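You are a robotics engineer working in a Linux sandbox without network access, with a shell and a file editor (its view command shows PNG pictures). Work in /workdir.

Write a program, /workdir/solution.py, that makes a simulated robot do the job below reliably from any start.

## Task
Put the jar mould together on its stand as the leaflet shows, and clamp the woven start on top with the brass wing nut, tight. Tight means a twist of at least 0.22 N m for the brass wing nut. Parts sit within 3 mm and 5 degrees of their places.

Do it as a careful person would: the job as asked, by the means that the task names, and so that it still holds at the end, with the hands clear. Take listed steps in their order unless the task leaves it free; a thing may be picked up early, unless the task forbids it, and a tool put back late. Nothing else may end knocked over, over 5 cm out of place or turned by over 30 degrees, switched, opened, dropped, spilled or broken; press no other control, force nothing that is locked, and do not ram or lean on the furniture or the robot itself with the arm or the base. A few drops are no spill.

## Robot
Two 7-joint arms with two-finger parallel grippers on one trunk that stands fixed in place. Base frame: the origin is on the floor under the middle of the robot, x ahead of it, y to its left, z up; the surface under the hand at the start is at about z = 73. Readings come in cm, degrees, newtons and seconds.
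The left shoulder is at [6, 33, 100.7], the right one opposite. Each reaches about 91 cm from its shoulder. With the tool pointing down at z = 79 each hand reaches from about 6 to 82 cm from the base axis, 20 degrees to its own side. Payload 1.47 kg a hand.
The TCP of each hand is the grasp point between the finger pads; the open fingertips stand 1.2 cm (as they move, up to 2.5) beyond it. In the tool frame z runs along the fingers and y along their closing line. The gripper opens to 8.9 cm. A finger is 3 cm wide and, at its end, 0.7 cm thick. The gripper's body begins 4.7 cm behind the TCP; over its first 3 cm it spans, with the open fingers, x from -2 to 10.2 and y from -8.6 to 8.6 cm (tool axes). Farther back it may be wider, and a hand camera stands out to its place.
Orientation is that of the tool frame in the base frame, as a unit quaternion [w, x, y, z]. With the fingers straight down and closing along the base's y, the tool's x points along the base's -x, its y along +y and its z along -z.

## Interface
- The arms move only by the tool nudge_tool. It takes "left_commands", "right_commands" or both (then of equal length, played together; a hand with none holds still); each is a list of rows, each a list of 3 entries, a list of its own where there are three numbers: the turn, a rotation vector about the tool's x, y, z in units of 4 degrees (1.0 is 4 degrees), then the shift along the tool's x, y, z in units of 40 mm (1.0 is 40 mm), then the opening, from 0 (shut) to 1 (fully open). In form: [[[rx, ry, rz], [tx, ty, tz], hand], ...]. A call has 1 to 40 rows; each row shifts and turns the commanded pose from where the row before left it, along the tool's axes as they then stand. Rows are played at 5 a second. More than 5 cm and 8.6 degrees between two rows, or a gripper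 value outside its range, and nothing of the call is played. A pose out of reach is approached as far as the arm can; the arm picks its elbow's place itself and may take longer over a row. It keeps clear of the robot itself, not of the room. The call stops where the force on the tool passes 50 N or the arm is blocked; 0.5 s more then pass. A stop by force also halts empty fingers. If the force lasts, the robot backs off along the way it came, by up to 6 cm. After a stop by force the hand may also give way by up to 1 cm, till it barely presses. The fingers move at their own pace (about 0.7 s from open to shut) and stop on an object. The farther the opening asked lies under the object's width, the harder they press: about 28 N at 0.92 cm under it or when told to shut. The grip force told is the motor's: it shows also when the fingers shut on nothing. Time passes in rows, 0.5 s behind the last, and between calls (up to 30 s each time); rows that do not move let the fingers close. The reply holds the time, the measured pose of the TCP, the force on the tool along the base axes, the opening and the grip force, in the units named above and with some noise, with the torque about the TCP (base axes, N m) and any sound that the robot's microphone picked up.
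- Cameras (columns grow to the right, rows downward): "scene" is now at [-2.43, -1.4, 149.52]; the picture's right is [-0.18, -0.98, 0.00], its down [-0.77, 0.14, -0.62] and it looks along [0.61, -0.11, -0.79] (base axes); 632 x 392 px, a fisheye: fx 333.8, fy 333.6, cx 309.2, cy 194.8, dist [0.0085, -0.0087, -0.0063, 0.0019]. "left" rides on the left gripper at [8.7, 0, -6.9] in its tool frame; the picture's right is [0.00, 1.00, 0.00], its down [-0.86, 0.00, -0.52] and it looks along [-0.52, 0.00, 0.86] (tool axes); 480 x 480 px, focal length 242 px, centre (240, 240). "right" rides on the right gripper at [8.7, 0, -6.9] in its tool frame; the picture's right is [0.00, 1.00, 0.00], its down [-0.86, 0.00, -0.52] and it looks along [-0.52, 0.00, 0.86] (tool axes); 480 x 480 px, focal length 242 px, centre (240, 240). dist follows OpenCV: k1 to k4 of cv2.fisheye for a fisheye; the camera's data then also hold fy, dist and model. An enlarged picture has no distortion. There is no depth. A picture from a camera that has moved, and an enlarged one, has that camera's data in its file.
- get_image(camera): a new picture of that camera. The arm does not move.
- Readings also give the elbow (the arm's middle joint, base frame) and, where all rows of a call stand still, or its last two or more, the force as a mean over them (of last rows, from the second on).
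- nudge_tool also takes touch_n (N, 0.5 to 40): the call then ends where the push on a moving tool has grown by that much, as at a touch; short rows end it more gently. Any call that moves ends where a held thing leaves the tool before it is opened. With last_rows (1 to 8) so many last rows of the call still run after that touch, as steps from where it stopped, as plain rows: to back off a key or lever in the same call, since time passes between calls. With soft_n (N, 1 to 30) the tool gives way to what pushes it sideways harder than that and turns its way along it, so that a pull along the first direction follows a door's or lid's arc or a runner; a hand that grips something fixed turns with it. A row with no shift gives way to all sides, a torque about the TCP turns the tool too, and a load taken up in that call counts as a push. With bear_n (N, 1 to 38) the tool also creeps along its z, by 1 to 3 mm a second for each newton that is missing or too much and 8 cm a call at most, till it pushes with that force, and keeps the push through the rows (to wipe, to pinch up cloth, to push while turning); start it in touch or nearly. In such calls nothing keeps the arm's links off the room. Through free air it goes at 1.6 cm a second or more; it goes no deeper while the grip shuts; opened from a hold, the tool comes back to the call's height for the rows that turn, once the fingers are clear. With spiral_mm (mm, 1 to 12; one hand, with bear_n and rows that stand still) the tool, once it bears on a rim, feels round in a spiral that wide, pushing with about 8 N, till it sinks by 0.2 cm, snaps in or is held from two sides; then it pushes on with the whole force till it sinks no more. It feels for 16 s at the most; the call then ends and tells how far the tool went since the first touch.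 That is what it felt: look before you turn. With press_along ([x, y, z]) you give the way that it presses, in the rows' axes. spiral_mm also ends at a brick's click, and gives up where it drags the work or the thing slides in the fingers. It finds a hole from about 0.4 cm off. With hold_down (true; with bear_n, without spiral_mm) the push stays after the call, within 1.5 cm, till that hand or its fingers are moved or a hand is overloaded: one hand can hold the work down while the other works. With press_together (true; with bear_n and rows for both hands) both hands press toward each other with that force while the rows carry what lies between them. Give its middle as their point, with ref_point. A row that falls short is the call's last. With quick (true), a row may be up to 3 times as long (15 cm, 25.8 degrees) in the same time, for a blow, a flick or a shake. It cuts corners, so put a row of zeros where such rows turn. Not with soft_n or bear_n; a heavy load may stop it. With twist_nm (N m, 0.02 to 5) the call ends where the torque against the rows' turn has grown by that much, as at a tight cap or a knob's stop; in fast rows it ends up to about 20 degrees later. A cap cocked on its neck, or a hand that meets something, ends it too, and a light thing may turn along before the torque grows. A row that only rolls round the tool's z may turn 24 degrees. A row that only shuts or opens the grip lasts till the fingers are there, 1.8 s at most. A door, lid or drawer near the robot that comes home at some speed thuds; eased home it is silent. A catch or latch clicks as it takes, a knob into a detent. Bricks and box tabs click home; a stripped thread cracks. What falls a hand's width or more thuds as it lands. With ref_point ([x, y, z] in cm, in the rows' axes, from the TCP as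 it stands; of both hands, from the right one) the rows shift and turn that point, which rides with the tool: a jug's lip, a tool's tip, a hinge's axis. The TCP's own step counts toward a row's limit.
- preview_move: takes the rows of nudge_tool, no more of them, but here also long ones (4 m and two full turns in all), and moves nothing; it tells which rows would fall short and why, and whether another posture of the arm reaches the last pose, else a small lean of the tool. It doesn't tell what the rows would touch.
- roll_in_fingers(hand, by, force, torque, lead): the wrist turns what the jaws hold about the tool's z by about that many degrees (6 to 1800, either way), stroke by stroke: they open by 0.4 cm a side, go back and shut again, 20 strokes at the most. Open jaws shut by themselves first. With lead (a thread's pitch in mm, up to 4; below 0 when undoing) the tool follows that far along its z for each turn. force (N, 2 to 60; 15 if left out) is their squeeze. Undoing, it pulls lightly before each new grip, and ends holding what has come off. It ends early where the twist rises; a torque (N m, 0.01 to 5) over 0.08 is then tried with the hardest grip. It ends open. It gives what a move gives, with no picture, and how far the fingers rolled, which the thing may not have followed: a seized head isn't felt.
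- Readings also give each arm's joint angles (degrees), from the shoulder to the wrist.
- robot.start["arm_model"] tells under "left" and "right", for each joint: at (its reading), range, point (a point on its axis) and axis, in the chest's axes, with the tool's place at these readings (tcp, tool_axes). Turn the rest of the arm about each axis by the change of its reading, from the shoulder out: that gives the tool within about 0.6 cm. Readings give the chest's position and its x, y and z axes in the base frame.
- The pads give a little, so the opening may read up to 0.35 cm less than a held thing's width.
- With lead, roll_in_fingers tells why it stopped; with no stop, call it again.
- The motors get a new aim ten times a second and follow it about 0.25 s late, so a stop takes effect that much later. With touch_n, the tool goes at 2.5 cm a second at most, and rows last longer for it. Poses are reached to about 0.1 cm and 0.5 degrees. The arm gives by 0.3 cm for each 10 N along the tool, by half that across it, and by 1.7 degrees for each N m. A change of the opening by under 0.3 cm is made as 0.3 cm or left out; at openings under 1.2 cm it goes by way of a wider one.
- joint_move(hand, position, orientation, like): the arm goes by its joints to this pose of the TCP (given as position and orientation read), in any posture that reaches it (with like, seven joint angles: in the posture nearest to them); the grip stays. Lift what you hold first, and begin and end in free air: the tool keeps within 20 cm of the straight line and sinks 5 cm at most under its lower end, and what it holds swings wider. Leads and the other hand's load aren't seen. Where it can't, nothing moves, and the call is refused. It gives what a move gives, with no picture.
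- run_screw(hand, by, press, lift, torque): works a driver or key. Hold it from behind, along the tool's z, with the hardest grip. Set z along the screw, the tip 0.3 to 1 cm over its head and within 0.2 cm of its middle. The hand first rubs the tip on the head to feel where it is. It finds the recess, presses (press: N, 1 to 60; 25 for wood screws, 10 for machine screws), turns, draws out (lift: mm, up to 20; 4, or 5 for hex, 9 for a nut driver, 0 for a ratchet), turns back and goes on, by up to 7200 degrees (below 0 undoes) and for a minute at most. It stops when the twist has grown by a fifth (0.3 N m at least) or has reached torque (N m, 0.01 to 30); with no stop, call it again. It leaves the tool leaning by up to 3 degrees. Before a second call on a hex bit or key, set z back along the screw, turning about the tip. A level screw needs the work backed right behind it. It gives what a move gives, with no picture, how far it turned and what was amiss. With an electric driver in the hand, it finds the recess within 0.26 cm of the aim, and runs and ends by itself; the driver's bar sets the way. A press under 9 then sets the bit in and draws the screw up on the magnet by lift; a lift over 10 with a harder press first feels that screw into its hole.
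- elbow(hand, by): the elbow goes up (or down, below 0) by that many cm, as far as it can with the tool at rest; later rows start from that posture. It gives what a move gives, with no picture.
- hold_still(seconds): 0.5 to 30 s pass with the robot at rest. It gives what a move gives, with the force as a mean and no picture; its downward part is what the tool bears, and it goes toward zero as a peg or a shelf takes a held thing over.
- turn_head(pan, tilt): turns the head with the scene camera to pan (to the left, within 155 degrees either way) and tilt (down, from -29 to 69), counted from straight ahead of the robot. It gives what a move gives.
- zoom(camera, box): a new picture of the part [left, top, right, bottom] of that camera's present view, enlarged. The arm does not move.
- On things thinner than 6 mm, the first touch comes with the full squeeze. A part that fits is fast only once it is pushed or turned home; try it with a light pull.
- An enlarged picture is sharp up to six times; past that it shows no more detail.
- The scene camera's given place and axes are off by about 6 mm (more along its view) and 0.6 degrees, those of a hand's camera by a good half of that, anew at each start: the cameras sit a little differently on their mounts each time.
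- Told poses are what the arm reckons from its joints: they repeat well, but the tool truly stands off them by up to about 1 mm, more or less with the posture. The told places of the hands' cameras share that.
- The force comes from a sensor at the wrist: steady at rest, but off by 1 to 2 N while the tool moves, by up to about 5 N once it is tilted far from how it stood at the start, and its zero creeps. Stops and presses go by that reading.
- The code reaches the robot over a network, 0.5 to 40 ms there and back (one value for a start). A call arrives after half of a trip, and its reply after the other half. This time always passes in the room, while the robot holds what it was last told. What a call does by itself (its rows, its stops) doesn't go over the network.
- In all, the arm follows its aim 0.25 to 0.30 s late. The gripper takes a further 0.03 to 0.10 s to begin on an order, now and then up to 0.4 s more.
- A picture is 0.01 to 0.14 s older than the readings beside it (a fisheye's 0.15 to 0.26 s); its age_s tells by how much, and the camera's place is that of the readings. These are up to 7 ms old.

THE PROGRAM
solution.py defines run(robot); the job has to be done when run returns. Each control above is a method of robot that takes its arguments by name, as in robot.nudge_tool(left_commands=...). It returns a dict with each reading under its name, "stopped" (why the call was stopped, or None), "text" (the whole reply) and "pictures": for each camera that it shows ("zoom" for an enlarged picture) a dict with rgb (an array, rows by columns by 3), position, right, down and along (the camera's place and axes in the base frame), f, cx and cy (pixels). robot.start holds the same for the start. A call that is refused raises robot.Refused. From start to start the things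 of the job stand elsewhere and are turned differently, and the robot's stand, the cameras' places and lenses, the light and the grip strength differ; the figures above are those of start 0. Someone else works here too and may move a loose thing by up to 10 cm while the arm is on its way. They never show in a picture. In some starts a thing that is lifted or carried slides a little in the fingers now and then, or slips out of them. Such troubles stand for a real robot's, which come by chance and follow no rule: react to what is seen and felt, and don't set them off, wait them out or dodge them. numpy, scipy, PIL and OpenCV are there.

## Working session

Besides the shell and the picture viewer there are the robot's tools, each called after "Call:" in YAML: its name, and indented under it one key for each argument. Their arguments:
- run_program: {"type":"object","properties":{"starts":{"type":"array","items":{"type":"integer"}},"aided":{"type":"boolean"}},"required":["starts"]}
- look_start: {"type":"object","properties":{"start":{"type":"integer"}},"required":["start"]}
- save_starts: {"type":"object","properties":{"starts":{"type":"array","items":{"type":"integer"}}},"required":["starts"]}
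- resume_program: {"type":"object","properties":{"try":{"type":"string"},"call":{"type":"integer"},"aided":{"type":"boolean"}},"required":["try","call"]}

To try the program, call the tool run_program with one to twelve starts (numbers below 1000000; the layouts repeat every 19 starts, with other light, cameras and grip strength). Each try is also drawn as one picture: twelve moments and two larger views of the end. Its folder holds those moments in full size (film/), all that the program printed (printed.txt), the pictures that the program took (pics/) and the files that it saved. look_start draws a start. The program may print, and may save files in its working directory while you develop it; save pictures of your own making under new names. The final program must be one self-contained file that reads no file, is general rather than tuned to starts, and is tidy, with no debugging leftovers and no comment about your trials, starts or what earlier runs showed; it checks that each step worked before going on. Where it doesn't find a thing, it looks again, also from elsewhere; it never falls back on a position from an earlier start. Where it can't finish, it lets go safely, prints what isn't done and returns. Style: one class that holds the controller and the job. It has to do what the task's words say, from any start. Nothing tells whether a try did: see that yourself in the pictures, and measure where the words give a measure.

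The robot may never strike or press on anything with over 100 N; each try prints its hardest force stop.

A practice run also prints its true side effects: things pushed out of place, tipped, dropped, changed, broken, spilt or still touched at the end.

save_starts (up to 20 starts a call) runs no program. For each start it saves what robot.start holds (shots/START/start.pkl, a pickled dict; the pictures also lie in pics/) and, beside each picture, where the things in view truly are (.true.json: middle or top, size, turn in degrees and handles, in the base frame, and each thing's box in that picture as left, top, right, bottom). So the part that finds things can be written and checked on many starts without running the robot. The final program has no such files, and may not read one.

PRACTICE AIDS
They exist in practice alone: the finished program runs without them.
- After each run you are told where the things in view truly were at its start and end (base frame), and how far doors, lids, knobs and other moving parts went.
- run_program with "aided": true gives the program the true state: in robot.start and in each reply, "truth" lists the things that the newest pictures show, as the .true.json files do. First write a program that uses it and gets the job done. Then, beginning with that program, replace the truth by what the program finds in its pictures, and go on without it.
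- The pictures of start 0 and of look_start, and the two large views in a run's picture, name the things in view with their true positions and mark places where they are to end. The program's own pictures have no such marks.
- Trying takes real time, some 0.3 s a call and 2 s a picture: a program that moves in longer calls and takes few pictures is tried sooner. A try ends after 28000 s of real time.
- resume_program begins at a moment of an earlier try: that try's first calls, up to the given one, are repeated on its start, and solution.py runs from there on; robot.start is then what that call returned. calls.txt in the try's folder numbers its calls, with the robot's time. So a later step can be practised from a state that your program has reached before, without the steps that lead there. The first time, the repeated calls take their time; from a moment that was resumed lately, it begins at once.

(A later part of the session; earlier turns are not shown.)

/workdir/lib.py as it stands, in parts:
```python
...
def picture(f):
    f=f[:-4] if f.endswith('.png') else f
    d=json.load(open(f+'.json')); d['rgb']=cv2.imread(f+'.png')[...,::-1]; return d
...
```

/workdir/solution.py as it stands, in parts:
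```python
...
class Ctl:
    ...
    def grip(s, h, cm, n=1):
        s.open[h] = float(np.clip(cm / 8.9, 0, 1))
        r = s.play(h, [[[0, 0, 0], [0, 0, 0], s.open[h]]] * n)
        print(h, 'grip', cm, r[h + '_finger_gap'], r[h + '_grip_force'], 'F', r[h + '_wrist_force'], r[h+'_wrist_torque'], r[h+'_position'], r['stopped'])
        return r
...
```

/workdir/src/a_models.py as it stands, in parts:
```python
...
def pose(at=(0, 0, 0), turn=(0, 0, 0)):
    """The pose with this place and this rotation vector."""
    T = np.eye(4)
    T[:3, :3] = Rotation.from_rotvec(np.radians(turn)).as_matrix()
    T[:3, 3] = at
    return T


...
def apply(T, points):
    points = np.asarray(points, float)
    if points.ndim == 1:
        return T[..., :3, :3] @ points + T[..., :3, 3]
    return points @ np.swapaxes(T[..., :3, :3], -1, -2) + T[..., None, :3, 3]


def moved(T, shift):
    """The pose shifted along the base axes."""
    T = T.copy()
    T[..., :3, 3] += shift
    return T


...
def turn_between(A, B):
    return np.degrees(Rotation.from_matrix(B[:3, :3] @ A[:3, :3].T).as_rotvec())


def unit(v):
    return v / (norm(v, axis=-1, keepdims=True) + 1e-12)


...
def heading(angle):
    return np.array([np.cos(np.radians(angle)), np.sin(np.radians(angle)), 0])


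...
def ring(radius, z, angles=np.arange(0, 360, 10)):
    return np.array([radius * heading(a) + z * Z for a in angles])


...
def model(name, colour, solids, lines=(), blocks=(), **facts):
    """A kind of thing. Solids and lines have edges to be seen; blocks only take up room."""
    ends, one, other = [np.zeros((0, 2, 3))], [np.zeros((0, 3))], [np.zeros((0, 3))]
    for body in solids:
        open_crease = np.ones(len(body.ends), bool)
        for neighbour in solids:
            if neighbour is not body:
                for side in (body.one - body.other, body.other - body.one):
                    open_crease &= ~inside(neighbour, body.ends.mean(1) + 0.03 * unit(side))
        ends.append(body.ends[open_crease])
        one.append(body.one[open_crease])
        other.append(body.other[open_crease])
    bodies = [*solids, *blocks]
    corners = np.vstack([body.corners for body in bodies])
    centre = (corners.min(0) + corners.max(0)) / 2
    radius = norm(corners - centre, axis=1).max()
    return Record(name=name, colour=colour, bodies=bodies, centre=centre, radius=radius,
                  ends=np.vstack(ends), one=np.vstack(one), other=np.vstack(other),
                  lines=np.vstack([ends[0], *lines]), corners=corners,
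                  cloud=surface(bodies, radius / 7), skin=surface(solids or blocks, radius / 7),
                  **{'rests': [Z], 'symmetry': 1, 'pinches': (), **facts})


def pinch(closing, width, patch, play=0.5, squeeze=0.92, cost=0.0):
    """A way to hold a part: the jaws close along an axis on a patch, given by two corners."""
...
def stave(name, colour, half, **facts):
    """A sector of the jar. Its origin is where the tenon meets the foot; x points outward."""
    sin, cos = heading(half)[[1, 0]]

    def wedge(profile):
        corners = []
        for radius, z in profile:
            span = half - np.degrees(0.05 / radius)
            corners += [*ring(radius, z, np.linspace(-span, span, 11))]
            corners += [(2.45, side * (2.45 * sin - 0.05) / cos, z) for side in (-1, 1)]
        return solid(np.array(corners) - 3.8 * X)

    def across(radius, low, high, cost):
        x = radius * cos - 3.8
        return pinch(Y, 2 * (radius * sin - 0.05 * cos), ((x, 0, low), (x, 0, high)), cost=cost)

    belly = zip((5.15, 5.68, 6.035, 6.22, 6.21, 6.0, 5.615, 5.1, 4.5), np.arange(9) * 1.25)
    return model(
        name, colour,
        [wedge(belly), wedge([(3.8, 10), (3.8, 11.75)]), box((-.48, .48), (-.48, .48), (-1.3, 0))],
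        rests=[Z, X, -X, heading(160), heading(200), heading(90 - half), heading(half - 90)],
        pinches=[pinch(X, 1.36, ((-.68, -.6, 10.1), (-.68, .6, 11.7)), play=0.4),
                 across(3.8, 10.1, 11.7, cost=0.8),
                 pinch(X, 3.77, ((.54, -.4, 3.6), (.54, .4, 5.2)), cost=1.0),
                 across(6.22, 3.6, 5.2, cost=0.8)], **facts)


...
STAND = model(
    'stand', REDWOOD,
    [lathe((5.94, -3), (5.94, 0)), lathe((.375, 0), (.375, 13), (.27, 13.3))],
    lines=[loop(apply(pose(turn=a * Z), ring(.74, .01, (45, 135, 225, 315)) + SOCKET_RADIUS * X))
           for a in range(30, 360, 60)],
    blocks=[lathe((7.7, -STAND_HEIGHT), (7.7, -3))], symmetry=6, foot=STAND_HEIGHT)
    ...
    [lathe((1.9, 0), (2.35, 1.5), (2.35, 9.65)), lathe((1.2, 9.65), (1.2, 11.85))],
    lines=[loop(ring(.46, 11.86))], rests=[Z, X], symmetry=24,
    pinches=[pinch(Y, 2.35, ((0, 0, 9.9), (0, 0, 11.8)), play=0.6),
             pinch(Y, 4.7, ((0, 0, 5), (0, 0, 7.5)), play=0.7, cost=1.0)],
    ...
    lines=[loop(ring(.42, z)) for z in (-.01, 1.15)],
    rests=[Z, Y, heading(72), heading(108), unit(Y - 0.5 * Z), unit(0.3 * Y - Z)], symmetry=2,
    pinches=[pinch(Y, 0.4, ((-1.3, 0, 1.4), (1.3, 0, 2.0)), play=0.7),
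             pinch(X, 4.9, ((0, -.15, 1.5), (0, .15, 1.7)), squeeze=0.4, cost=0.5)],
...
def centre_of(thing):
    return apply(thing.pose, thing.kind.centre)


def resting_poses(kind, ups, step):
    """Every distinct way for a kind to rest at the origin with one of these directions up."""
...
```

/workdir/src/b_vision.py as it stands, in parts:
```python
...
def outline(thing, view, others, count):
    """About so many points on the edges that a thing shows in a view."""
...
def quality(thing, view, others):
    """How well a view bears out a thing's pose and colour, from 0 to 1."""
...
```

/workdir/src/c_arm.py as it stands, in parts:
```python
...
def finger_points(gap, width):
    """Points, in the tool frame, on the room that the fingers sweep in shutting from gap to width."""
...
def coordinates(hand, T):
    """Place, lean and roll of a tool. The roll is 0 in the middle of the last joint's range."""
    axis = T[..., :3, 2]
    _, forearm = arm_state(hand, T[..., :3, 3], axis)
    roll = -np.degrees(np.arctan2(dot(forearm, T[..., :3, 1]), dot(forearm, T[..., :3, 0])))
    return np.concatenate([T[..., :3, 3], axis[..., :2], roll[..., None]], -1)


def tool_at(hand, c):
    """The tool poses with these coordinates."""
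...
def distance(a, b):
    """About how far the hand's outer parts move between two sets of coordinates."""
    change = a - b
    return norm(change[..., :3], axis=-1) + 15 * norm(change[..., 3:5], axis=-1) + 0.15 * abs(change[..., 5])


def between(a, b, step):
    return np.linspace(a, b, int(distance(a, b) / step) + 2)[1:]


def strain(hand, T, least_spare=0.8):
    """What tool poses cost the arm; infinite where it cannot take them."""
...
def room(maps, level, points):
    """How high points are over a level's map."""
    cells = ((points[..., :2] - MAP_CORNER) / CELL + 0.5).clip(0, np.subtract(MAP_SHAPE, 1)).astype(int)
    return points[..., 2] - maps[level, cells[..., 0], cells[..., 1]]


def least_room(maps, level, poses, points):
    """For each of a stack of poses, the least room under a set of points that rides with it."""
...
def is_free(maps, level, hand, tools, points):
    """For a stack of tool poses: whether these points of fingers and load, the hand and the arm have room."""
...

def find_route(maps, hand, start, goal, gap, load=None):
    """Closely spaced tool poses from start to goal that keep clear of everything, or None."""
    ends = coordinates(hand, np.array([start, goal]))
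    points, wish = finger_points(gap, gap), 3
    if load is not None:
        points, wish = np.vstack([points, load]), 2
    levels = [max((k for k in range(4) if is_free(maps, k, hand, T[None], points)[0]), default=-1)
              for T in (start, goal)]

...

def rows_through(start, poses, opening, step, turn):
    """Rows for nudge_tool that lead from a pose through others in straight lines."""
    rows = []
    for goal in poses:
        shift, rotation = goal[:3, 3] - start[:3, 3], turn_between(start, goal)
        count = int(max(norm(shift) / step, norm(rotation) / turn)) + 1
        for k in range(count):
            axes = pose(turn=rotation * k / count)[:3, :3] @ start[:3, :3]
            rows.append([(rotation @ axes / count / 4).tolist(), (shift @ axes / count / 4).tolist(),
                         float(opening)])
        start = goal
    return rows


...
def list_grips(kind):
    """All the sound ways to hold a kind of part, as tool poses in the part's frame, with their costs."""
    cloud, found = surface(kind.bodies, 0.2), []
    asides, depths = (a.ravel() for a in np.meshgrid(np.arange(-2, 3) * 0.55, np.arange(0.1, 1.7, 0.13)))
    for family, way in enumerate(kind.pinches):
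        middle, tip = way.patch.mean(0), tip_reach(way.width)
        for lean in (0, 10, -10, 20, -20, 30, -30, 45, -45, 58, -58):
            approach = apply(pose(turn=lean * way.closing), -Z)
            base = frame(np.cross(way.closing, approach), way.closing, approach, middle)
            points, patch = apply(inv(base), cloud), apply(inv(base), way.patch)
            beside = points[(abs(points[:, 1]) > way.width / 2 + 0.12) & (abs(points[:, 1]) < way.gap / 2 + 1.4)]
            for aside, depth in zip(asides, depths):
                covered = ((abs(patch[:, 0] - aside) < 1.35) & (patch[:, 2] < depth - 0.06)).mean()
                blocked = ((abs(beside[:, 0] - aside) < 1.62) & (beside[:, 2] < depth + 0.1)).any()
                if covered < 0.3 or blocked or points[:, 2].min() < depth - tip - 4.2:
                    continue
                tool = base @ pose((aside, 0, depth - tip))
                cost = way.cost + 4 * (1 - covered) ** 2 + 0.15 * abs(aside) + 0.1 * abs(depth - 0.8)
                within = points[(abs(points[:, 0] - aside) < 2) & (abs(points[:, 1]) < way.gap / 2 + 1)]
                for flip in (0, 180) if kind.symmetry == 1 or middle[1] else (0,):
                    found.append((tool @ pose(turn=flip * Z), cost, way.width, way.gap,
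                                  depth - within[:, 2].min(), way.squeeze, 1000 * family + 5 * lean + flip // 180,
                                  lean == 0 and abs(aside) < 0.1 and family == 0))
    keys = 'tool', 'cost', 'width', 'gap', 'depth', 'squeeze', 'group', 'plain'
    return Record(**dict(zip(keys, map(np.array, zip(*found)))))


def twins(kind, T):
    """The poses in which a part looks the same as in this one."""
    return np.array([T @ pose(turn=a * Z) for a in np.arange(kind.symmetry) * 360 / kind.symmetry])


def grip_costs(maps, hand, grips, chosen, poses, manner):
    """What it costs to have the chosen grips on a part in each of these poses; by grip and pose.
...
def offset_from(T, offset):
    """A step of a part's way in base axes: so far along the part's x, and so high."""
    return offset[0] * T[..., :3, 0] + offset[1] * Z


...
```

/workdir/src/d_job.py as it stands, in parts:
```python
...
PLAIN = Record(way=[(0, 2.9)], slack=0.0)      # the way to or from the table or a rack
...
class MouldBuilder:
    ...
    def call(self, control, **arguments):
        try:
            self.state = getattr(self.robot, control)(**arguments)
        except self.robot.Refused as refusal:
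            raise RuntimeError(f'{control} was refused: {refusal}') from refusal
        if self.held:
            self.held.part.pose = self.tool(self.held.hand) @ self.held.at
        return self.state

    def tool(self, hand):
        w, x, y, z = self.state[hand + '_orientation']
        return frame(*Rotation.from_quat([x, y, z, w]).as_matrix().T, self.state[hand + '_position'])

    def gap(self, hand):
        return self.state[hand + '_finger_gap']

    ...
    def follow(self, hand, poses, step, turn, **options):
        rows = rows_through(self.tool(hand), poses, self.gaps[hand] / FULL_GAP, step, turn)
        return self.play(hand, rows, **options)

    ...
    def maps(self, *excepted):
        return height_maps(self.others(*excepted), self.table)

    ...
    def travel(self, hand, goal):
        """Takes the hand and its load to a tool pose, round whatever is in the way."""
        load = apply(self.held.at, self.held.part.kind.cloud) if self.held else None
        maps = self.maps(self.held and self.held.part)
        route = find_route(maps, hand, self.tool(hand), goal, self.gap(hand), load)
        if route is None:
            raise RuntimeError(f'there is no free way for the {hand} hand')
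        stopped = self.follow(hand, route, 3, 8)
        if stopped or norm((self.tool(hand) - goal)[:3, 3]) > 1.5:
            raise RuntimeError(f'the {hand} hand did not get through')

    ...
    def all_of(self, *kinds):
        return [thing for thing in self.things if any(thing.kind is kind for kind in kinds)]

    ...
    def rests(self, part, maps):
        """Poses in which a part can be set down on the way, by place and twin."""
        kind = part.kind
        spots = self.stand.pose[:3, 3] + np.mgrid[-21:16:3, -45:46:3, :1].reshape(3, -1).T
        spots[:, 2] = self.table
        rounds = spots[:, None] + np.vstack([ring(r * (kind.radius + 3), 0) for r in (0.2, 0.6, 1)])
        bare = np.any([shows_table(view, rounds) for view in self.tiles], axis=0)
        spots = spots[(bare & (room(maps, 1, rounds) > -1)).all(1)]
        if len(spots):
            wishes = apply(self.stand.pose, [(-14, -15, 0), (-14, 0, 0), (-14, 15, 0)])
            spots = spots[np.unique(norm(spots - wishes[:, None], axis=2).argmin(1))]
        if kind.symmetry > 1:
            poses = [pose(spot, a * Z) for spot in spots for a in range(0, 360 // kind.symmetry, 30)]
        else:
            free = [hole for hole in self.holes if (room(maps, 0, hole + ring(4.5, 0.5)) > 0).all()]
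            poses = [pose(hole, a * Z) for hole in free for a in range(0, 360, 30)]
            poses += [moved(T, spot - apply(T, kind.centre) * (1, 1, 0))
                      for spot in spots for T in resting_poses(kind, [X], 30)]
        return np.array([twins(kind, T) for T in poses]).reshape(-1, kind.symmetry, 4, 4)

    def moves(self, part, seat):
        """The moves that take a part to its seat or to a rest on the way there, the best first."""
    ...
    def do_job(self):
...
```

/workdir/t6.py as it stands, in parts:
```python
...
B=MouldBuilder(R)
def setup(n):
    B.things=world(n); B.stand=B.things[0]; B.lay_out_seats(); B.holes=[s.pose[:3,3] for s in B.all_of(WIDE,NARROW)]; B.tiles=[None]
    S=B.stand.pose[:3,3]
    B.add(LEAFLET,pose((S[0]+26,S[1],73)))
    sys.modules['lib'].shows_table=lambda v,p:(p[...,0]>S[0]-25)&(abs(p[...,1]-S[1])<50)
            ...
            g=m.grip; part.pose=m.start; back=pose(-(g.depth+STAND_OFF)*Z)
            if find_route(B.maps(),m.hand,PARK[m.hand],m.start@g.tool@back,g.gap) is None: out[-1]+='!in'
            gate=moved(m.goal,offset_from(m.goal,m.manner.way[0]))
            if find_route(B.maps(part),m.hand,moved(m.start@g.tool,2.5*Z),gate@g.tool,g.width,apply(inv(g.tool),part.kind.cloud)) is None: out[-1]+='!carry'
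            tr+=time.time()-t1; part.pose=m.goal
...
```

```bash
cd /workdir; export OMP_NUM_THREADS=1 OPENBLAS_NUM_THREADS=1; cat > t7.py <<'EOF'
from t6 import *
setup(0); seat=B.seats[0]; part=B.things[1]; m=B.moves(part,seat)[0]; g=m.grip
gate=moved(m.goal,offset_from(m.goal,m.manner.way[0])); maps=B.maps(part)
a,b=moved(m.start@g.tool,2.5*Z),gate@g.tool; load=apply(inv(g.tool),part.kind.cloud)
print(coordinates('left',np.array([a,b])).round(2)); pts=np.vstack([finger_points(g.width,g.width),load])
for T in (a,b): print([least_room(maps,np.array([k]),T[None],pts).round(2) for k in range(4)],[is_free(maps,k,'left',T[None],pts) for k in range(4)])
c=between(*coordinates('left',np.array([a,b])),2); T=tool_at('left',c)
for k in range(3): print(least_room(maps,np.full(len(T),k),T,pts).round(1))
EOF
python3 t7.py
```

```text
[[ 59.68   5.55  90.15   0.     0.    55.82]
 [ 53.45 -15.12  92.     0.     0.   -48.07]]
[array([1.17], dtype=float32), array([0.6], dtype=float32), array([-0.2], dtype=float32), array([-6.19], dtype=float32)] [array([ True]), array([ True]), array([False]), array([False])]
[array([1.57], dtype=float32), array([1.], dtype=float32), array([-0.45], dtype=float32), array([-13.27], dtype=float32)] [array([ True]), array([ True]), array([False]), array([False])]
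[  1.3   1.4   1.5   2.9   3.    3.8   3.9   3.9   1.9   2.    0.8   0.9
   1.    1.1  -0.8 -10.7  -9.1   0.8   1.6]
[  0.7   0.8   0.9   1.    2.4   2.5   3.3   2.5   1.3   1.4   0.2   0.3
  -9.1 -11.4 -11.4 -12.6  -9.7  -0.9   1. ]
[ -0.1  -0.    0.1   0.2   0.3   1.7   1.6   0.4   0.5  -0.7  -0.6  -0.5
 -11.1 -12.3 -13.5 -13.4 -13.3 -11.4  -0.5]
```

```bash
cd /workdir; python3 - <<'EOF'
p='/workdir/src/c_arm.py'; s=open(p).read()
a=s.index("def find_route("); b=s.index("def rows_through(")
s=s[:a]+'''def waypoints(ends):
    """Coordinates that a route may pass: round each end, and scattered between the ends."""
    chance, count = np.random.default_rng(0), 700
    around = np.vstack([ring(5, z, range(0, 360, 45)) for z in (1, 5)]
                       + [z * Z for z in (2, 5, 9, 14, 20)])
    progress = chance.uniform(-0.15, 1.15, (count, 1)) + np.outer(chance.normal(0, 0.3, count),
                                                                  (0, 0, 0, 1, 1, 1))
    scatter = chance.normal(0, (9, 9, 7, 0.1, 0.1, 8), (count, 6)) * chance.uniform(0.1, 1.3, (count, 1))
    scatter[:, 2] = abs(scatter[:, 2])
    return np.vstack([end + np.c_[around, 0 * around] for end in ends]
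                     + [ends[0] + progress.clip(0, 1) * (ends[1] - ends[0]) + scatter])


def find_route(maps, hand, start, goal, gap, load, wish):
    """Closely spaced tool poses from start to goal, or None.

    Away from its ends the route keeps the leeway of the level wished for. A load is carried low.
    """
    ends, points = coordinates(hand, np.array([start, goal])), np.vstack([finger_points(gap, gap), load])
    levels = [is_free(maps, np.arange(4), hand, np.array([T] * 4), points).sum() - 1 for T in (start, goal)]

    def passable(c):
        tools, near = tool_at(hand, c), distance(c[:, None], ends)
        level = (levels + near / 4.5).min(1).clip(0, wish).astype(int)
        able = np.isfinite(strain(hand, tools, 0.4)) | (near[:, 0] < 5)
        return able & (is_free(maps, level, hand, tools, points) | (near.min(1) < 0.8))

    nodes = waypoints(ends)
    nodes = np.vstack([ends[0], nodes[passable(nodes)][:250], ends[1]])
    lengths = distance(nodes[:, None], nodes) + 3
    if len(load):
        height = least_room(maps, np.zeros(len(nodes)), tool_at(hand, nodes), load)
        lengths *= 1 + (height[:, None] + height).clip(0) / 40
    ahead, cost, came_from = 1.4 * lengths[-1], np.full(len(nodes), np.inf), {}
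    cost[0], lengths[:, 0] = 0, np.inf
    for _ in range(1000):
        offers = cost[:, None] + lengths + ahead
        i, j = np.unravel_index(offers.argmin(), offers.shape)
        if np.isinf(offers[i, j]):
            break
        if all(passable(between(nodes[i], nodes[j], step)).all() for step in (3.0, 0.8)):
            cost[j], came_from[j] = cost[i] + lengths[i, j], i
            lengths[:, j] = np.inf
        elif j < len(nodes) - 1:
            ahead[j] += 3
        lengths[i, j] = np.inf
        if np.isfinite(cost[-1]):
            legs = []
            while j:
                legs.insert(0, between(nodes[came_from[j]], nodes[j], 2.6))
                j = came_from[j]
            return tool_at(hand, np.vstack([part for leg in legs for part in (leg, leg[-1])]))
    return None


'''+s[b:]
open(p,'w').write(s)
p='/workdir/src/d_job.py'; s=open(p).read()
a=s.index("        load = apply(self.held.at"); b=s.index("        stopped = self.follow(hand, route")
s=s[:a]+'''        load = apply(self.held.at, self.held.part.kind.cloud) if self.held else np.zeros((0, 3))
        maps = self.maps(self.held and self.held.part)
        for level in (2, 1) if self.held else (3, 1):
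            route = find_route(maps, hand, self.tool(hand), goal, self.gap(hand), load, level)
            if route is not None:
                break
        else:
            raise RuntimeError(f'there is no free way for the {hand} hand')
'''+s[b:]
open(p,'w').write(s)
p='/workdir/t6.py'; s=open(p).read()
s=s.replace("@back,g.gap)","@back,g.gap,np.zeros((0,3)),3)").replace("part.kind.cloud))","part.kind.cloud),2)")
open(p,'w').write(s)
EOF
export OMP_NUM_THREADS=1 OPENBLAS_NUM_THREADS=1; (python3 t6.py 0 1 2 3 4 5 6 7 8 9 > v/o1.txt 2>&1 &  python3 t6.py 10 11 12 13 14 15 16 17 18 > v/o2.txt 2>&1; wait); cat v/o1.txt v/o2.txt
```

```text
0 10 4 wid:l0=0.7 wid:l1=0.5 wid:l0=0.5 nar:r-49=1.5!carry nar:r-50=1.5 nar:r-50=1.5 cor:r0=0.8 hoo:l0=0.8 wov:r0=0.5 win:r0=0.1
1 8 4 wid:l100=2.6 wid:l1050*=6.1 wid:l-99=2.0 wid:l1050=1.1 nar:r-49=1.8!carry nar:r50=2.4 nar:r50=1.8 cor:r100=1.8 hoo:r0=1.0 wov:r0=0.9 win:r0=0.7
2 9 4 wid:r0=0.6 wid:l-49=1.4 wid:l1050=1.1 nar:r-49=1.5!carry nar:r-50=1.5 nar:r-50=1.5 cor:r0=0.8 hoo:r0=0.8 wov:r0=0.5 win:r0=0.1
3 9 3 wid:l0=0.5 wid:l1=0.6 wid:l0=0.5 nar:r-49=1.5 nar:r-50=1.5 nar:r-50=1.5 cor:l0=0.8 hoo:l0=0.8 wov:r0=0.5 win:r0=0.1
4 9 4 wid:r0=0.7 wid:r1=0.7 wid:l0=0.5 nar:r-49=1.5 nar:r-50=1.5 nar:r-50=1.5 cor:r0=0.8 hoo:r0=0.8 wov:r0=0.5 win:r0=0.1
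5 10 4 wid:l0=0.5 wid:l1=0.5 wid:l0=0.5 nar:r-49=1.5!carry nar:r-50=1.5 nar:r-50=1.5 cor:l0=0.8 hoo:l0=0.8 wov:r0=0.5 win:r0=0.1
6 8 3 wid:r-50=1.0 wid:l-49=0.8 wid:l0=0.5 nar:r-49=1.5!carry nar:r-50=1.5 nar:r-50=1.5 cor:r0=0.8 hoo:r0=1.1 wov:r0=0.5 win:r0=0.1
7 8 3 wid:r-50=0.9 wid:r-100=2.2 wid:l1100=2.0 nar:r-49=1.5!carry nar:r50=1.5 nar:r50=1.5 cor:r100=2.3 hoo:r50=1.1 wov:r0=0.5 wing nut NONE
8 9 4 wid:r0=0.7 wid:r1=0.7 wid:l0=0.5 nar:r-49=1.5 nar:r-50=1.5 nar:r-50=1.5 cor:r0=0.8 hoo:r0=0.8 wov:r0=0.5 win:r0=0.1
9 8 3 wid:r0=0.7 wid:r1=0.7 wid:l0=0.5 nar:r-49=1.5 nar:r-50=1.5 nar:r-50=1.5 cor:r0=0.8 hoo:r0=0.8 wov:r0=0.5 wing nut NONE
10 9 4 wid:r0=0.6 wid:r1=0.5 wid:r-49=1.0 nar:r-49=1.5 nar:r-50=1.5 nar:r-50=1.5 cor:r0=0.8 hoo:r0=0.8 wov:r0=0.5 win:r0=0.1
11 8 4 wid:l100=2.6 wid:l1050*=6.1 wid:l-99=2.0 wid:l1050=1.1 nar:r-49=1.8!carry nar:r50=2.4 nar:r50=1.8 cor:r50=1.1 hoo:r0=1.0 wov:r0=0.9 win:r0=0.7
12 10 4 wid:l0=0.8 wid:r1=0.5 wid:l0=0.5 nar:r-49=1.5 nar:r-50=1.5 nar:r-50=1.5 cor:r0=0.8 hoo:l0=0.8 wov:r0=0.5 wing nut NONE
13 8 4 wid:r1050=1.1 wid:r-150=3.2 wid:l1050=1.4 nar:r-49=1.5!carry nar:r50=1.5 nar:r50=1.5 cor:r0=0.8 hoo:r100=1.8 wov:r0=0.5 win:r0=0.1
14 9 4 wid:l0=0.8 wid:l1=0.6 wid:l0=0.5 nar:r-49=1.5!carry nar:r50=1.5 nar:r-50=1.5 cor:r0=0.8 hoo:l0=0.8 wov:r0=0.5 wing nut NONE
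15 9 4 wid:l0=0.5 wid:l1=0.5 wid:l0=0.5 nar:r-49=1.5 nar:r-50=1.5 nar:r-50=1.5 cor:l0=0.8 hoo:l0=0.8 wov:r0=0.5 win:r0=0.1
16 8 4 wid:r1050=1.7 wid:l-99=2.3 wid:l1050=1.1 nar:r-49=1.5!carry nar:r50=1.5 nar:r-50=1.5 cor:r0=0.8 hoo:r0=0.8 wov:r0=0.5 wing nut NONE
17 9 4 wid:r0=0.6 wid:r1=0.5 wid:r-49=1.0 nar:r-49=1.5 nar:r-50=1.5 nar:r-50=1.5 cor:r0=0.8 hoo:r0=0.8 wov:r0=0.5 win:r0=0.1
18 9 4 wid:l0=0.7 wid:l1=0.5 wid:l0=0.5 nar:r-49=1.5!carry nar:r-50=1.5 nar:r-50=1.5 cor:r0=0.8 hoo:l0=0.8 wov:r0=0.5 win:r0=0.1
```

```bash
cd /workdir; export OMP_NUM_THREADS=1 OPENBLAS_NUM_THREADS=1; cat > t7.py <<'EOF'
from t6 import *
setup(0)
for s,p in zip(B.seats[:3],B.all_of(WIDE)): p.pose=s.pose
seat=B.seats[3]; part=B.all_of(NARROW)[0]; m=B.moves(part,seat)[0]; g=m.grip
gate=moved(m.goal,offset_from(m.goal,m.manner.way[0])); maps=B.maps(part)
a,b=moved(m.start@g.tool,2.5*Z),gate@g.tool; load=apply(inv(g.tool),part.kind.cloud)
print(coordinates('right',np.array([a,b])).round(2)); pts=np.vstack([finger_points(g.width,g.width),load])
for T in (a,b): print([least_room(maps,np.array([k]),T[None],pts).round(2) for k in range(4)],[is_free(maps,k,'right',T[None],pts) for k in range(4)])
for lv in (2,1): print(find_route(maps,'right',a,b,g.width,load,lv) is None)
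setup(9)
for s,p in zip(B.seats[:9],B.all_of(WIDE)+B.all_of(NARROW)+B.all_of(CORE)+B.all_of(HOOP)+B.all_of(DISC)): p.pose=s.pose
part=B.all_of(NUT)[0]; print(part.pose.round(2)); G=B.grips['wing nut']; maps=B.maps(part); ev=np.arange(len(G.cost))
c=grip_costs(maps,'right',G,ev,twins(NUT,part.pose),PLAIN); print(len(ev),sorted(set(G.group)),sorted(set(G.group[np.isfinite(c).any(1)])))
r=B.rests(part,maps); print(r.shape, r[::6,0,:3,3]); c2=grip_costs(maps,'right',G,ev,r.reshape(-1,4,4),PLAIN); print(sorted(set(G.group[np.isfinite(c2).any(1)])))
EOF
python3 t7.py | sed 's/np.int64//g'
```

```text
[[ 59.68 -29.37  90.5    0.     0.17 -78.48]
 [ 53.63  -4.28  92.35   0.17  -0.    43.19]]
[array([1.17], dtype=float32), array([0.6], dtype=float32), array([-0.2], dtype=float32), array([-1.8], dtype=float32)] [array([ True]), array([ True]), array([False]), array([False])]
[array([5.02], dtype=float32), array([4.], dtype=float32), array([1.5], dtype=float32), array([-8.15], dtype=float32)] [array([ True]), array([ True]), array([ True]), array([False])]
True
False
[[  0.19   0.    -0.98  43.43]
 [ -0.98   0.    -0.19 -44.38]
 [  0.     1.     0.    74.7 ]
 [  0.     0.     0.     1.  ]]
1473 [(-100), (-50), (0), (50), (100), (710), (711), (775), (776), (850), (851), (900), (901), (950), (951), (1000), (1001), (1050), (1051), (1100), (1101), (1150), (1151), (1225), (1226), (1290), (1291)] []
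(18, 2, 4, 4) [[ 36. -29.  73.]
 [ 39. -17.  73.]
 [ 39.  -2.  73.]]
[(-100), (-50), (0), (50), (100), (711), (775), (776), (850), (851), (900), (901), (950), (951), (1000), (1001), (1050), (1051), (1100), (1101), (1150), (1151), (1225), (1226), (1290)]
```

```bash
cd /workdir; python3 - <<'EOF'
p='/workdir/src/c_arm.py'; s=open(p).read()
s=s.replace("for _ in range(1000):","for _ in range(2500):")
s=s.replace("for lean in (0, 10, -10, 20, -20, 30, -30, 45, -45, 58, -58):","for lean in (0, 10, -10, 20, -20, 30, -30, 45, -45, 58, -58, 75, -75, 90, -90):")
open(p,'w').write(s)
p='/workdir/src/a_models.py'; s=open(p).read()
s=s.replace("'pinches': (), **facts","'pinches': (), 'lying': (), **facts")
s=s.replace("heading(half - 90)],\n","heading(half - 90)],\n        lying=[X],\n").replace("rests=[Z, X], symmetry=24,\n    pinches=[pinch(Y, 2.35","rests=[Z, X], lying=[X], symmetry=24,\n    pinches=[pinch(Y, 2.35").replace("unit(0.3 * Y - Z)], symmetry=2,","unit(0.3 * Y - Z)],\n    lying=[Y], symmetry=2,")
open(p,'w').write(s)
p='/workdir/src/d_job.py'; s=open(p).read()
s=s.replace("""            poses += [moved(T, spot - apply(T, kind.centre) * (1, 1, 0))
                      for spot in spots for T in resting_poses(kind, [X], 30)]
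""","""        poses += [moved(T, spot - apply(T, kind.centre) * (1, 1, 0))
                  for spot in spots for T in resting_poses(kind, kind.lying, 30)]
""")
open(p,'w').write(s)
EOF
cat > src/z_debug.py <<'EOF'


import time as _time, pickle as _pickle
_log = open('log.txt', 'w')
def log(*a):
    print(*a, file=_log, flush=True)
def _draw(v, things, k=1):
    im = np.ascontiguousarray(v.rgb[..., ::-1]).copy()
    for t in things:
        for u, w in outline(t, v, [x for x in _B.things if x.pose is not t.pose], 500).pixels: im[int(round(w)), int(round(u))] = (255, 255, 0)
    return im
_make_view = make_view
def make_view(picture, *a):
    v = _make_view(picture, *a); v.rgb = picture['rgb']; return v
def _p(T):
    return '%s up%s x%s' % (T[:3, 3].round(2).tolist(), T[:3, 2].round(2).tolist(), T[:3, 0].round(2).tolist())
_NAMES = {'wide stave': 'wide', 'narrow stave': 'narrow', 'core': 'core', 'hoop': 'neck hoop', 'woven start': 'woven jar', 'wing nut': 'wing nut'}
class Debug(MouldBuilder):
    n = 0; calls = 0; quiet = False
    def t(self): return '[%d %.0fs]' % (self.calls, self.state['time'])
    def call(self, control, **kw):
        self.calls += 1
        r = super().call(control, **kw)
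        if r.get('stopped'):
            h = 'left' if 'left_commands' in kw else 'right'
            log('     stop', self.t(), r['stopped'][:70], r[h + '_wrist_force'], r[h + '_finger_gap'])
        if r.get('truth'): self.truth = r['truth']
        return r
    def in_reach(self, hand, goals):
        self.calls += 1
        ok = super().in_reach(hand, goals)
        if not ok: log('     not in reach', hand, coordinates(hand, np.array(goals)).round(2).tolist())
        return ok
    def true(self, thing):
        c = [t for t in getattr(self, 'truth', []) if _NAMES.get(thing.kind.name, '?') in t['name']]
        if not c: return ''
        t = min(c, key=lambda t: norm(t['centre'] - centre_of(thing)))
        return 'TRUE %s yaw %s tilt %s' % (t['centre'], t['yaw'], t['tilt'])
    def save(self, tag, views, things):
        self.n += 1
        cv2.imwrite('d%03d_%s.jpg' % (self.n, tag), np.hstack([cv2.resize(_draw(v, things), (480, 480)) for v in views]))
        return 'd%03d' % self.n
    def refit(self, thing, views, *a):
        b = thing.pose; q = super().refit(thing, views, *a)
        if not self.quiet:
            log('   refit', self.t(), self.save(thing.kind.name[:4], views, [thing]), 'q %.2f' % q, 'd', (centre_of(thing) - apply(b, thing.kind.centre)).round(2), turn_between(b, thing.pose).round(1), 'at', thing.pose[:3, 3].round(2), self.true(thing))
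        return q
    def hand_view(self, *a):
        self.last_views = getattr(self, 'last_views', [])[-1:] + [super().hand_view(*a)]
        return self.last_views[-1]
    def inspect(self, part):
        self.quiet = True; b = part.pose
        try: ok = super().inspect(part)
        finally: self.quiet = False
        log(' inspect', self.t(), part.kind.name, ok, self.save('insp', self.last_views, [part]), [round(quality(part, v, self.things), 2) for v in self.last_views], 'from', _p(b), 'to', _p(part.pose), self.true(part))
        return ok
    def calibrate(self):
        views = super().calibrate()
        log('calibrated', self.t(), {k: e.round(2).tolist() for k, e in self.errors.items()}, 'nudges', np.abs([v.nudge for v in views]).max(0).round(2))
        log('   ', ' | '.join('%s %s' % (t.kind.name[:4], t.pose[:3, 3].round(2).tolist()) for t in self.things), 'yaw', turn_between(np.eye(4), self.stand.pose).round(2))
        cv2.imwrite('calib.jpg', np.vstack([np.hstack([_draw(v, self.things) for v in views[3 + k::2]]) for k in (0, 1)]))
    def stand_offset(self, hand):
        d = super().stand_offset(hand); log('   stand offset', d.round(2), self.save('stand', self.last_views[-1:], [Record(kind=STAND, pose=moved(self.stand.pose, d))])); return d
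    def moves(self, part, seat):
        m = super().moves(part, seat); self.last_moves = m; return m
    def pick(self, hand, part, grip):
        m = [m for m in self.last_moves if m.grip is grip][0]
        log('PICK', self.t(), part.kind.name, hand, 'group', grip.group, 'depth %.2f cost %.1f' % (grip.depth, m.cost), _p(part.pose), '->', 'REST' if m.manner is PLAIN else 'seat', _p(m.goal))
        super().pick(hand, part, grip); log('   held gap', self.held.gap)
    def put(self, goal, manner):
        super().put(goal, manner); log('   put', self.t(), (self.held.part.pose - goal)[:3, 3].round(2), self.state[self.held.hand + '_wrist_force'])
    def twist(self, hand):
        t = super().twist(hand); log('     twist', t, self.tool(hand)[:3, 3], self.gap(hand), self.state[hand + '_wrist_force'], self.state[hand + '_joint angles'][6]); return t
    def back_off(self):
        import sys, traceback
        log('BACK OFF', self.t()); super().back_off()
def run(robot):
    global _B, print
    _print = print
    def print(*a, **k):
        if 'file' not in k: log('##', *a)
        _print(*a, **k)
    _B = Debug(robot); t = _time.process_time()
    _B.do_job(); log('END', _B.t(), 'cpu %.0f' % (_time.process_time() - t))
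EOF
cat > build.sh <<'EOF'
#!/bin/bash
cd /workdir
if [ "$1" = final ]; then cat src/[a-y]_*.py > solution.py; else cat src/[a-z]_*.py > solution.py; fi
python3 -m py_compile solution.py && wc -l solution.py
EOF
chmod +x build.sh; ./build.sh; export OMP_NUM_THREADS=1 OPENBLAS_NUM_THREADS=1; (python3 t6.py 7 9 12 > v/o1.txt 2>&1 &  python3 t6.py 14 16 1 > v/o2.txt 2>&1; wait); cat v/o1.txt v/o2.txt
```

```text
1597 solution.py
7 8 4 wid:r-50=0.9 wid:r-100=2.2 wid:l1100=2.0 nar:r-49=1.5 nar:r50=1.5 nar:r50=1.5 cor:r100=2.3 hoo:r50=1.1 wov:r0=0.5 wing nut NONE
9 8 3 wid:r0=0.7 wid:r1=0.7 wid:l0=0.5 nar:r-49=1.5 nar:r-50=1.5 nar:r-50=1.5 cor:r0=0.8 hoo:r0=0.8 wov:r0=0.5 wing nut NONE
12 9 3 wid:l0=0.8 wid:r1=0.5 wid:l0=0.5 nar:r-49=1.5 nar:r-50=1.5 nar:r-50=1.5 cor:r0=0.8 hoo:l0=0.8 wov:r0=0.5 wing nut NONE
14 10 5 wid:l0=0.8 wid:l1=0.6 wid:l0=0.5 nar:r-49=1.5 nar:r50=1.5 nar:r-50=1.5 cor:r0=0.8 hoo:l0=0.8 wov:r0=0.5 wing nut NONE
16 9 5 wid:r1050=1.7 wid:l-99=2.3 wid:l1050=1.1 nar:r-49=1.5 nar:r50=1.5 nar:r-50=1.5 cor:r0=0.8 hoo:r0=0.8 wov:r0=0.5 wing nut NONE
1 9 5 wid:l100=2.6 wid:l1050*=6.1 wid:l-99=2.0 wid:l1050=1.1 nar:r-49=1.8 nar:r50=2.4 nar:r50=1.8 cor:r100=1.8 hoo:r0=1.0 wov:r0=0.9 win:r0=0.7
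```

Call:
run_program:
  starts: [15]
  aided: true

```text
start 15: the program crashed; ended at 25 s after 12 calls; force stops 0; side effects: none; picture: runs/023_start15/film.png
truly, at the start (base frame, cm): wide mould stave middle [53.5, 29.0, 80.3], turned -180.0 degrees; narrow key stave middle [53.5, -24.0, 80.3], turned -180.0 degrees; wide mould stave middle [53.5, 19.5, 80.3], turned -180.0 degrees; narrow key stave middle [53.5, -33.5, 80.3], turned 180.0 degrees; wide mould stave middle [53.5, 10.0, 80.3], turned -180.0 degrees; narrow key stave middle [53.5, -43.0, 80.3], turned 180.0 degrees; round mould core middle [35.3, 13.5, 78.9], turned -97.0 degrees; brass neck hoop middle [68.3, 27.6, 73.8], turned 119.0 degrees; woven jar start middle [38.0, -27.0, 75.4], turned 90.0 degrees; brass wing nut middle [38.0, -35.5, 75.0], turned -90.0 degrees; split rim peg middle [37.0, 51.6, 76.4], turned 0.0 degrees; split rim peg middle [37.0, 55.0, 76.4], turned 0.0 degrees
truly, at the end (base frame, cm): wide mould stave middle [53.5, 29.0, 80.3], turned -180.0 degrees; narrow key stave middle [53.5, -24.0, 80.3], turned -180.0 degrees; wide mould stave middle [53.5, 19.5, 80.3], turned -180.0 degrees; narrow key stave middle [53.5, -33.5, 80.3], turned 180.0 degrees; wide mould stave middle [53.5, 10.0, 80.3], turned -180.0 degrees; narrow key stave middle [53.5, -43.0, 80.3], turned 180.0 degrees; round mould core middle [35.3, 13.5, 78.9], turned -97.0 degrees; brass neck hoop middle [68.3, 27.6, 73.8], turned 119.0 degrees; woven jar start middle [38.0, -27.0, 75.4], turned 90.0 degrees; brass wing nut middle [38.0, -35.5, 75.0], turned -90.0 degrees; leaflet middle [75.4, -6.9, 86.3], turned -89.0 degrees
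Traceback (most recent call last):
  File "solution.py", line 1597, in run
    _B.do_job(); log('END', _B.t(), 'cpu %.0f' % (_time.process_time() - t))
    ~~~~~~~~~^^
  File "solution.py", line 1500, in do_job
    self.calibrate()
    ~~~~~~~~~~~~~~^^
  File "solution.py", line 1571, in calibrate
    views = super().calibrate()
  File "solution.py", line 1159, in calibrate
    wide, close = (self.look_at(hand, self.stand, margin) for margin in (99, 1))
    ^^^^^^^^^^^
  File "solution.py", line 1159, in <genexpr>
    wide, close = (self.look_at(hand, self.stand, margin) for margin in (99, 1))
                   ~~~~~~~~~~~~^^^^^^^^^^^^^^^^^^^^^^^^^^
  File "solution.py", line 1058, in look_at
    return self.hand_view(hand, apply(thing.pose, thing.kind.cloud), margin)
           ~~~~~~~~~~~~~~^^^^^^^^^^^^^^^^^^^^^^^^^^^^^^^^^^^^^^^^^^^^^^^^^^^
  File "solution.py", line 1562, in hand_view
    self.last_views = getattr(self, 'last_views', [])[-1:] + [super().hand_view(*a)]
                                                              ~~~~~~~~~~~~~~~~~^^^^
  File "solution.py", line 1055, in hand_view
    finger_things(self.tool(hand), self.gap(hand)))
                  ~~~~~~~~~^^^^^^
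  File "solution.py", line 935, in tool
    w, x, y, z = self.state[hand + '_orientation']
                 ~~~~~~~~~~^^^^^^^^^^^^^^^^^^^^^^^
KeyError: 'left_orientation'
```

```bash
cd /workdir; python3 - <<'EOF'
p='/workdir/src/d_job.py'; s=open(p).read()
s=s.replace("self.state = getattr(self.robot, control)(**arguments)","self.state = {**self.state, **getattr(self.robot, control)(**arguments)}")
open(p,'w').write(s)
EOF
./build.sh; export OMP_NUM_THREADS=1 OPENBLAS_NUM_THREADS=1; cat > t7.py <<'EOF'
from t6 import *
setup(9)
for s,p in zip(B.seats[:9],B.all_of(WIDE)+B.all_of(NARROW)+B.all_of(CORE)+B.all_of(HOOP)+B.all_of(DISC)): p.pose=s.pose
part=B.all_of(NUT)[0]; G=B.grips['wing nut']; maps=B.maps(part); ev=np.arange(len(G.cost))
c=grip_costs(maps,'right',G,ev,twins(NUT,part.pose),PLAIN); print(len(ev),sorted(set(G.group[np.isfinite(c).any(1)])))
for grp in (1450,1451,1225,1226,550,551):
  for i in np.flatnonzero(G.group==grp)[[0,-1]]:
    T=part.pose@G.tool[i]; f=finger_points(G.gap[i],G.width[i])
    print(grp,coordinates('right',T).round(1),strain('right',T),least_room(maps,np.zeros(1),T[None],f),least_room(maps,np.ones(1),T[None],HAND_BODY),G.depth[i])
print(room(maps,0,apply(part.pose,NUT.cloud)).min())
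EOF
python3 t7.py | sed 's/np.int64//g'
```

```text
1597 solution.py
2021 [(550), (625), (1376), (1451)]
1450 [  42.9  -44.5   72.5    0.     0.  -159.5] inf [-8.440071] [-23.827072] 1.0399999999999998
1450 [  40.8  -44.9   74.1    0.     0.  -160.6] inf [-4.730072] [-22.267075] 2.6
1451 [ 42.9 -44.5  72.5   0.    0.   20.5] inf [-8.440071] [-23.827072] 1.0399999999999998
1451 [ 40.8 -44.9  74.1   0.    0.   19.4] inf [-4.730072] [-22.267075] 2.6
1225 [ 4.110e+01 -4.480e+01  7.240e+01  7.000e-01  1.000e-01 -1.737e+02] inf [-5.4435425] [-19.559048] 0.7363961030678926
1225 [ 4.070e+01 -4.490e+01  7.500e+01  7.000e-01  1.000e-01 -1.743e+02] inf [-2.7848206] [-16.900326] 2.2963961030678925
1226 [ 41.1 -44.8  72.4   0.7   0.1   6.3] inf [-5.4435425] [-19.602016] 0.7363961030678926
1226 [ 40.7 -44.9  75.    0.7   0.1   5.7] inf [-2.7848206] [-16.943295] 2.2963961030678925
550 [ 40.8 -44.9  76.9   0.    0.   -5.3] 1.2824602318004167e-11 [0.8199997] [7.2270737] 1.0399999999999998
550 [ 42.9 -44.5  75.3   0.    0.   -5. ] 1.2824602318004167e-11 [-0.7400055] [5.6670685] 2.6
551 [ 40.8 -44.9  76.9   0.    0.  174.7] inf [0.8199997] [7.2270737] 1.0399999999999998
551 [ 42.9 -44.5  75.3   0.    0.  175. ] inf [-0.7400055] [5.6670685] 2.6
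-0.012293658201414814
```

Call:
run_program:
  starts: [15]
  aided: true

```text
start 15: the program ran to its end; ended at 1751 s after 973 calls; force stops 0; side effects: none; picture: runs/024_start15/film.png
truly, at the start (base frame, cm): wide mould stave middle [53.5, 29.0, 80.3], turned -180.0 degrees; narrow key stave middle [53.5, -24.0, 80.3], turned -180.0 degrees; wide mould stave middle [53.5, 19.5, 80.3], turned -180.0 degrees; narrow key stave middle [53.5, -33.5, 80.3], turned 180.0 degrees; wide mould stave middle [53.5, 10.0, 80.3], turned -180.0 degrees; narrow key stave middle [53.5, -43.0, 80.3], turned 180.0 degrees; round mould core middle [35.3, 13.5, 78.9], turned -97.0 degrees; brass neck hoop middle [68.3, 27.6, 73.8], turned 119.0 degrees; woven jar start middle [38.0, -27.0, 75.4], turned 90.0 degrees; brass wing nut middle [38.0, -35.5, 75.0], turned -90.0 degrees; split rim peg middle [37.0, 51.6, 76.4], turned 0.0 degrees; split rim peg middle [37.0, 55.0, 76.4], turned 0.0 degrees
truly, at the end (base frame, cm): wide mould stave middle [52.8, -4.8, 81.6], turned 31.0 degrees; narrow key stave middle [49.0, -2.7, 81.7], turned 90.0 degrees; wide mould stave middle [45.2, -4.8, 81.7], turned 149.0 degrees; narrow key stave middle [45.2, -9.2, 81.6], turned -149.0 degrees; wide mould stave middle [49.0, -11.3, 81.6], turned -89.0 degrees; round mould core middle [48.9, -7.1, 82.3], turned 147.0 degrees; brass neck hoop middle [49.0, -7.1, 87.2], turned -105.0 degrees; woven jar start middle [48.9, -7.0, 88.4], turned -45.0 degrees; brass wing nut middle [49.0, -7.0, 90.3], turned 89.0 degrees; split rim peg middle [37.0, 51.6, 76.4], turned 0.0 degrees; split rim peg middle [37.0, 55.0, 76.4], turned 0.0 degrees; split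 rim peg middle [37.0, 58.4, 76.4], turned 0.0 degrees; split rim peg middle [37.0, 61.8, 76.4], turned 0.0 degrees; split rim peg middle [37.0, 65.2, 76.4], turned 0.0 degrees; split rim peg middle [37.0, 68.6, 76.4], turned 0.0 degrees; split rim peg middle [37.0, 72.0, 76.4], turned 0.0 degrees
Trouble: the wide stave is not where it was.
Trouble: the narrow stave is not where it was.
Trouble: the hoop is not where it was.
Trouble: the woven start is not where it was.
Trouble: the wing nut does not come free.
Trouble: the wing nut does not come free.
Trouble: the wing nut does not come free.
Trouble: the wing nut does not come free.
Trouble: the wing nut is not where it was.
Trouble: the wing nut is nowhere to be seen.
Trouble: the wing nut is nowhere to be seen.
Trouble: the wing nut is nowhere to be seen.
Not done: wing nut
```

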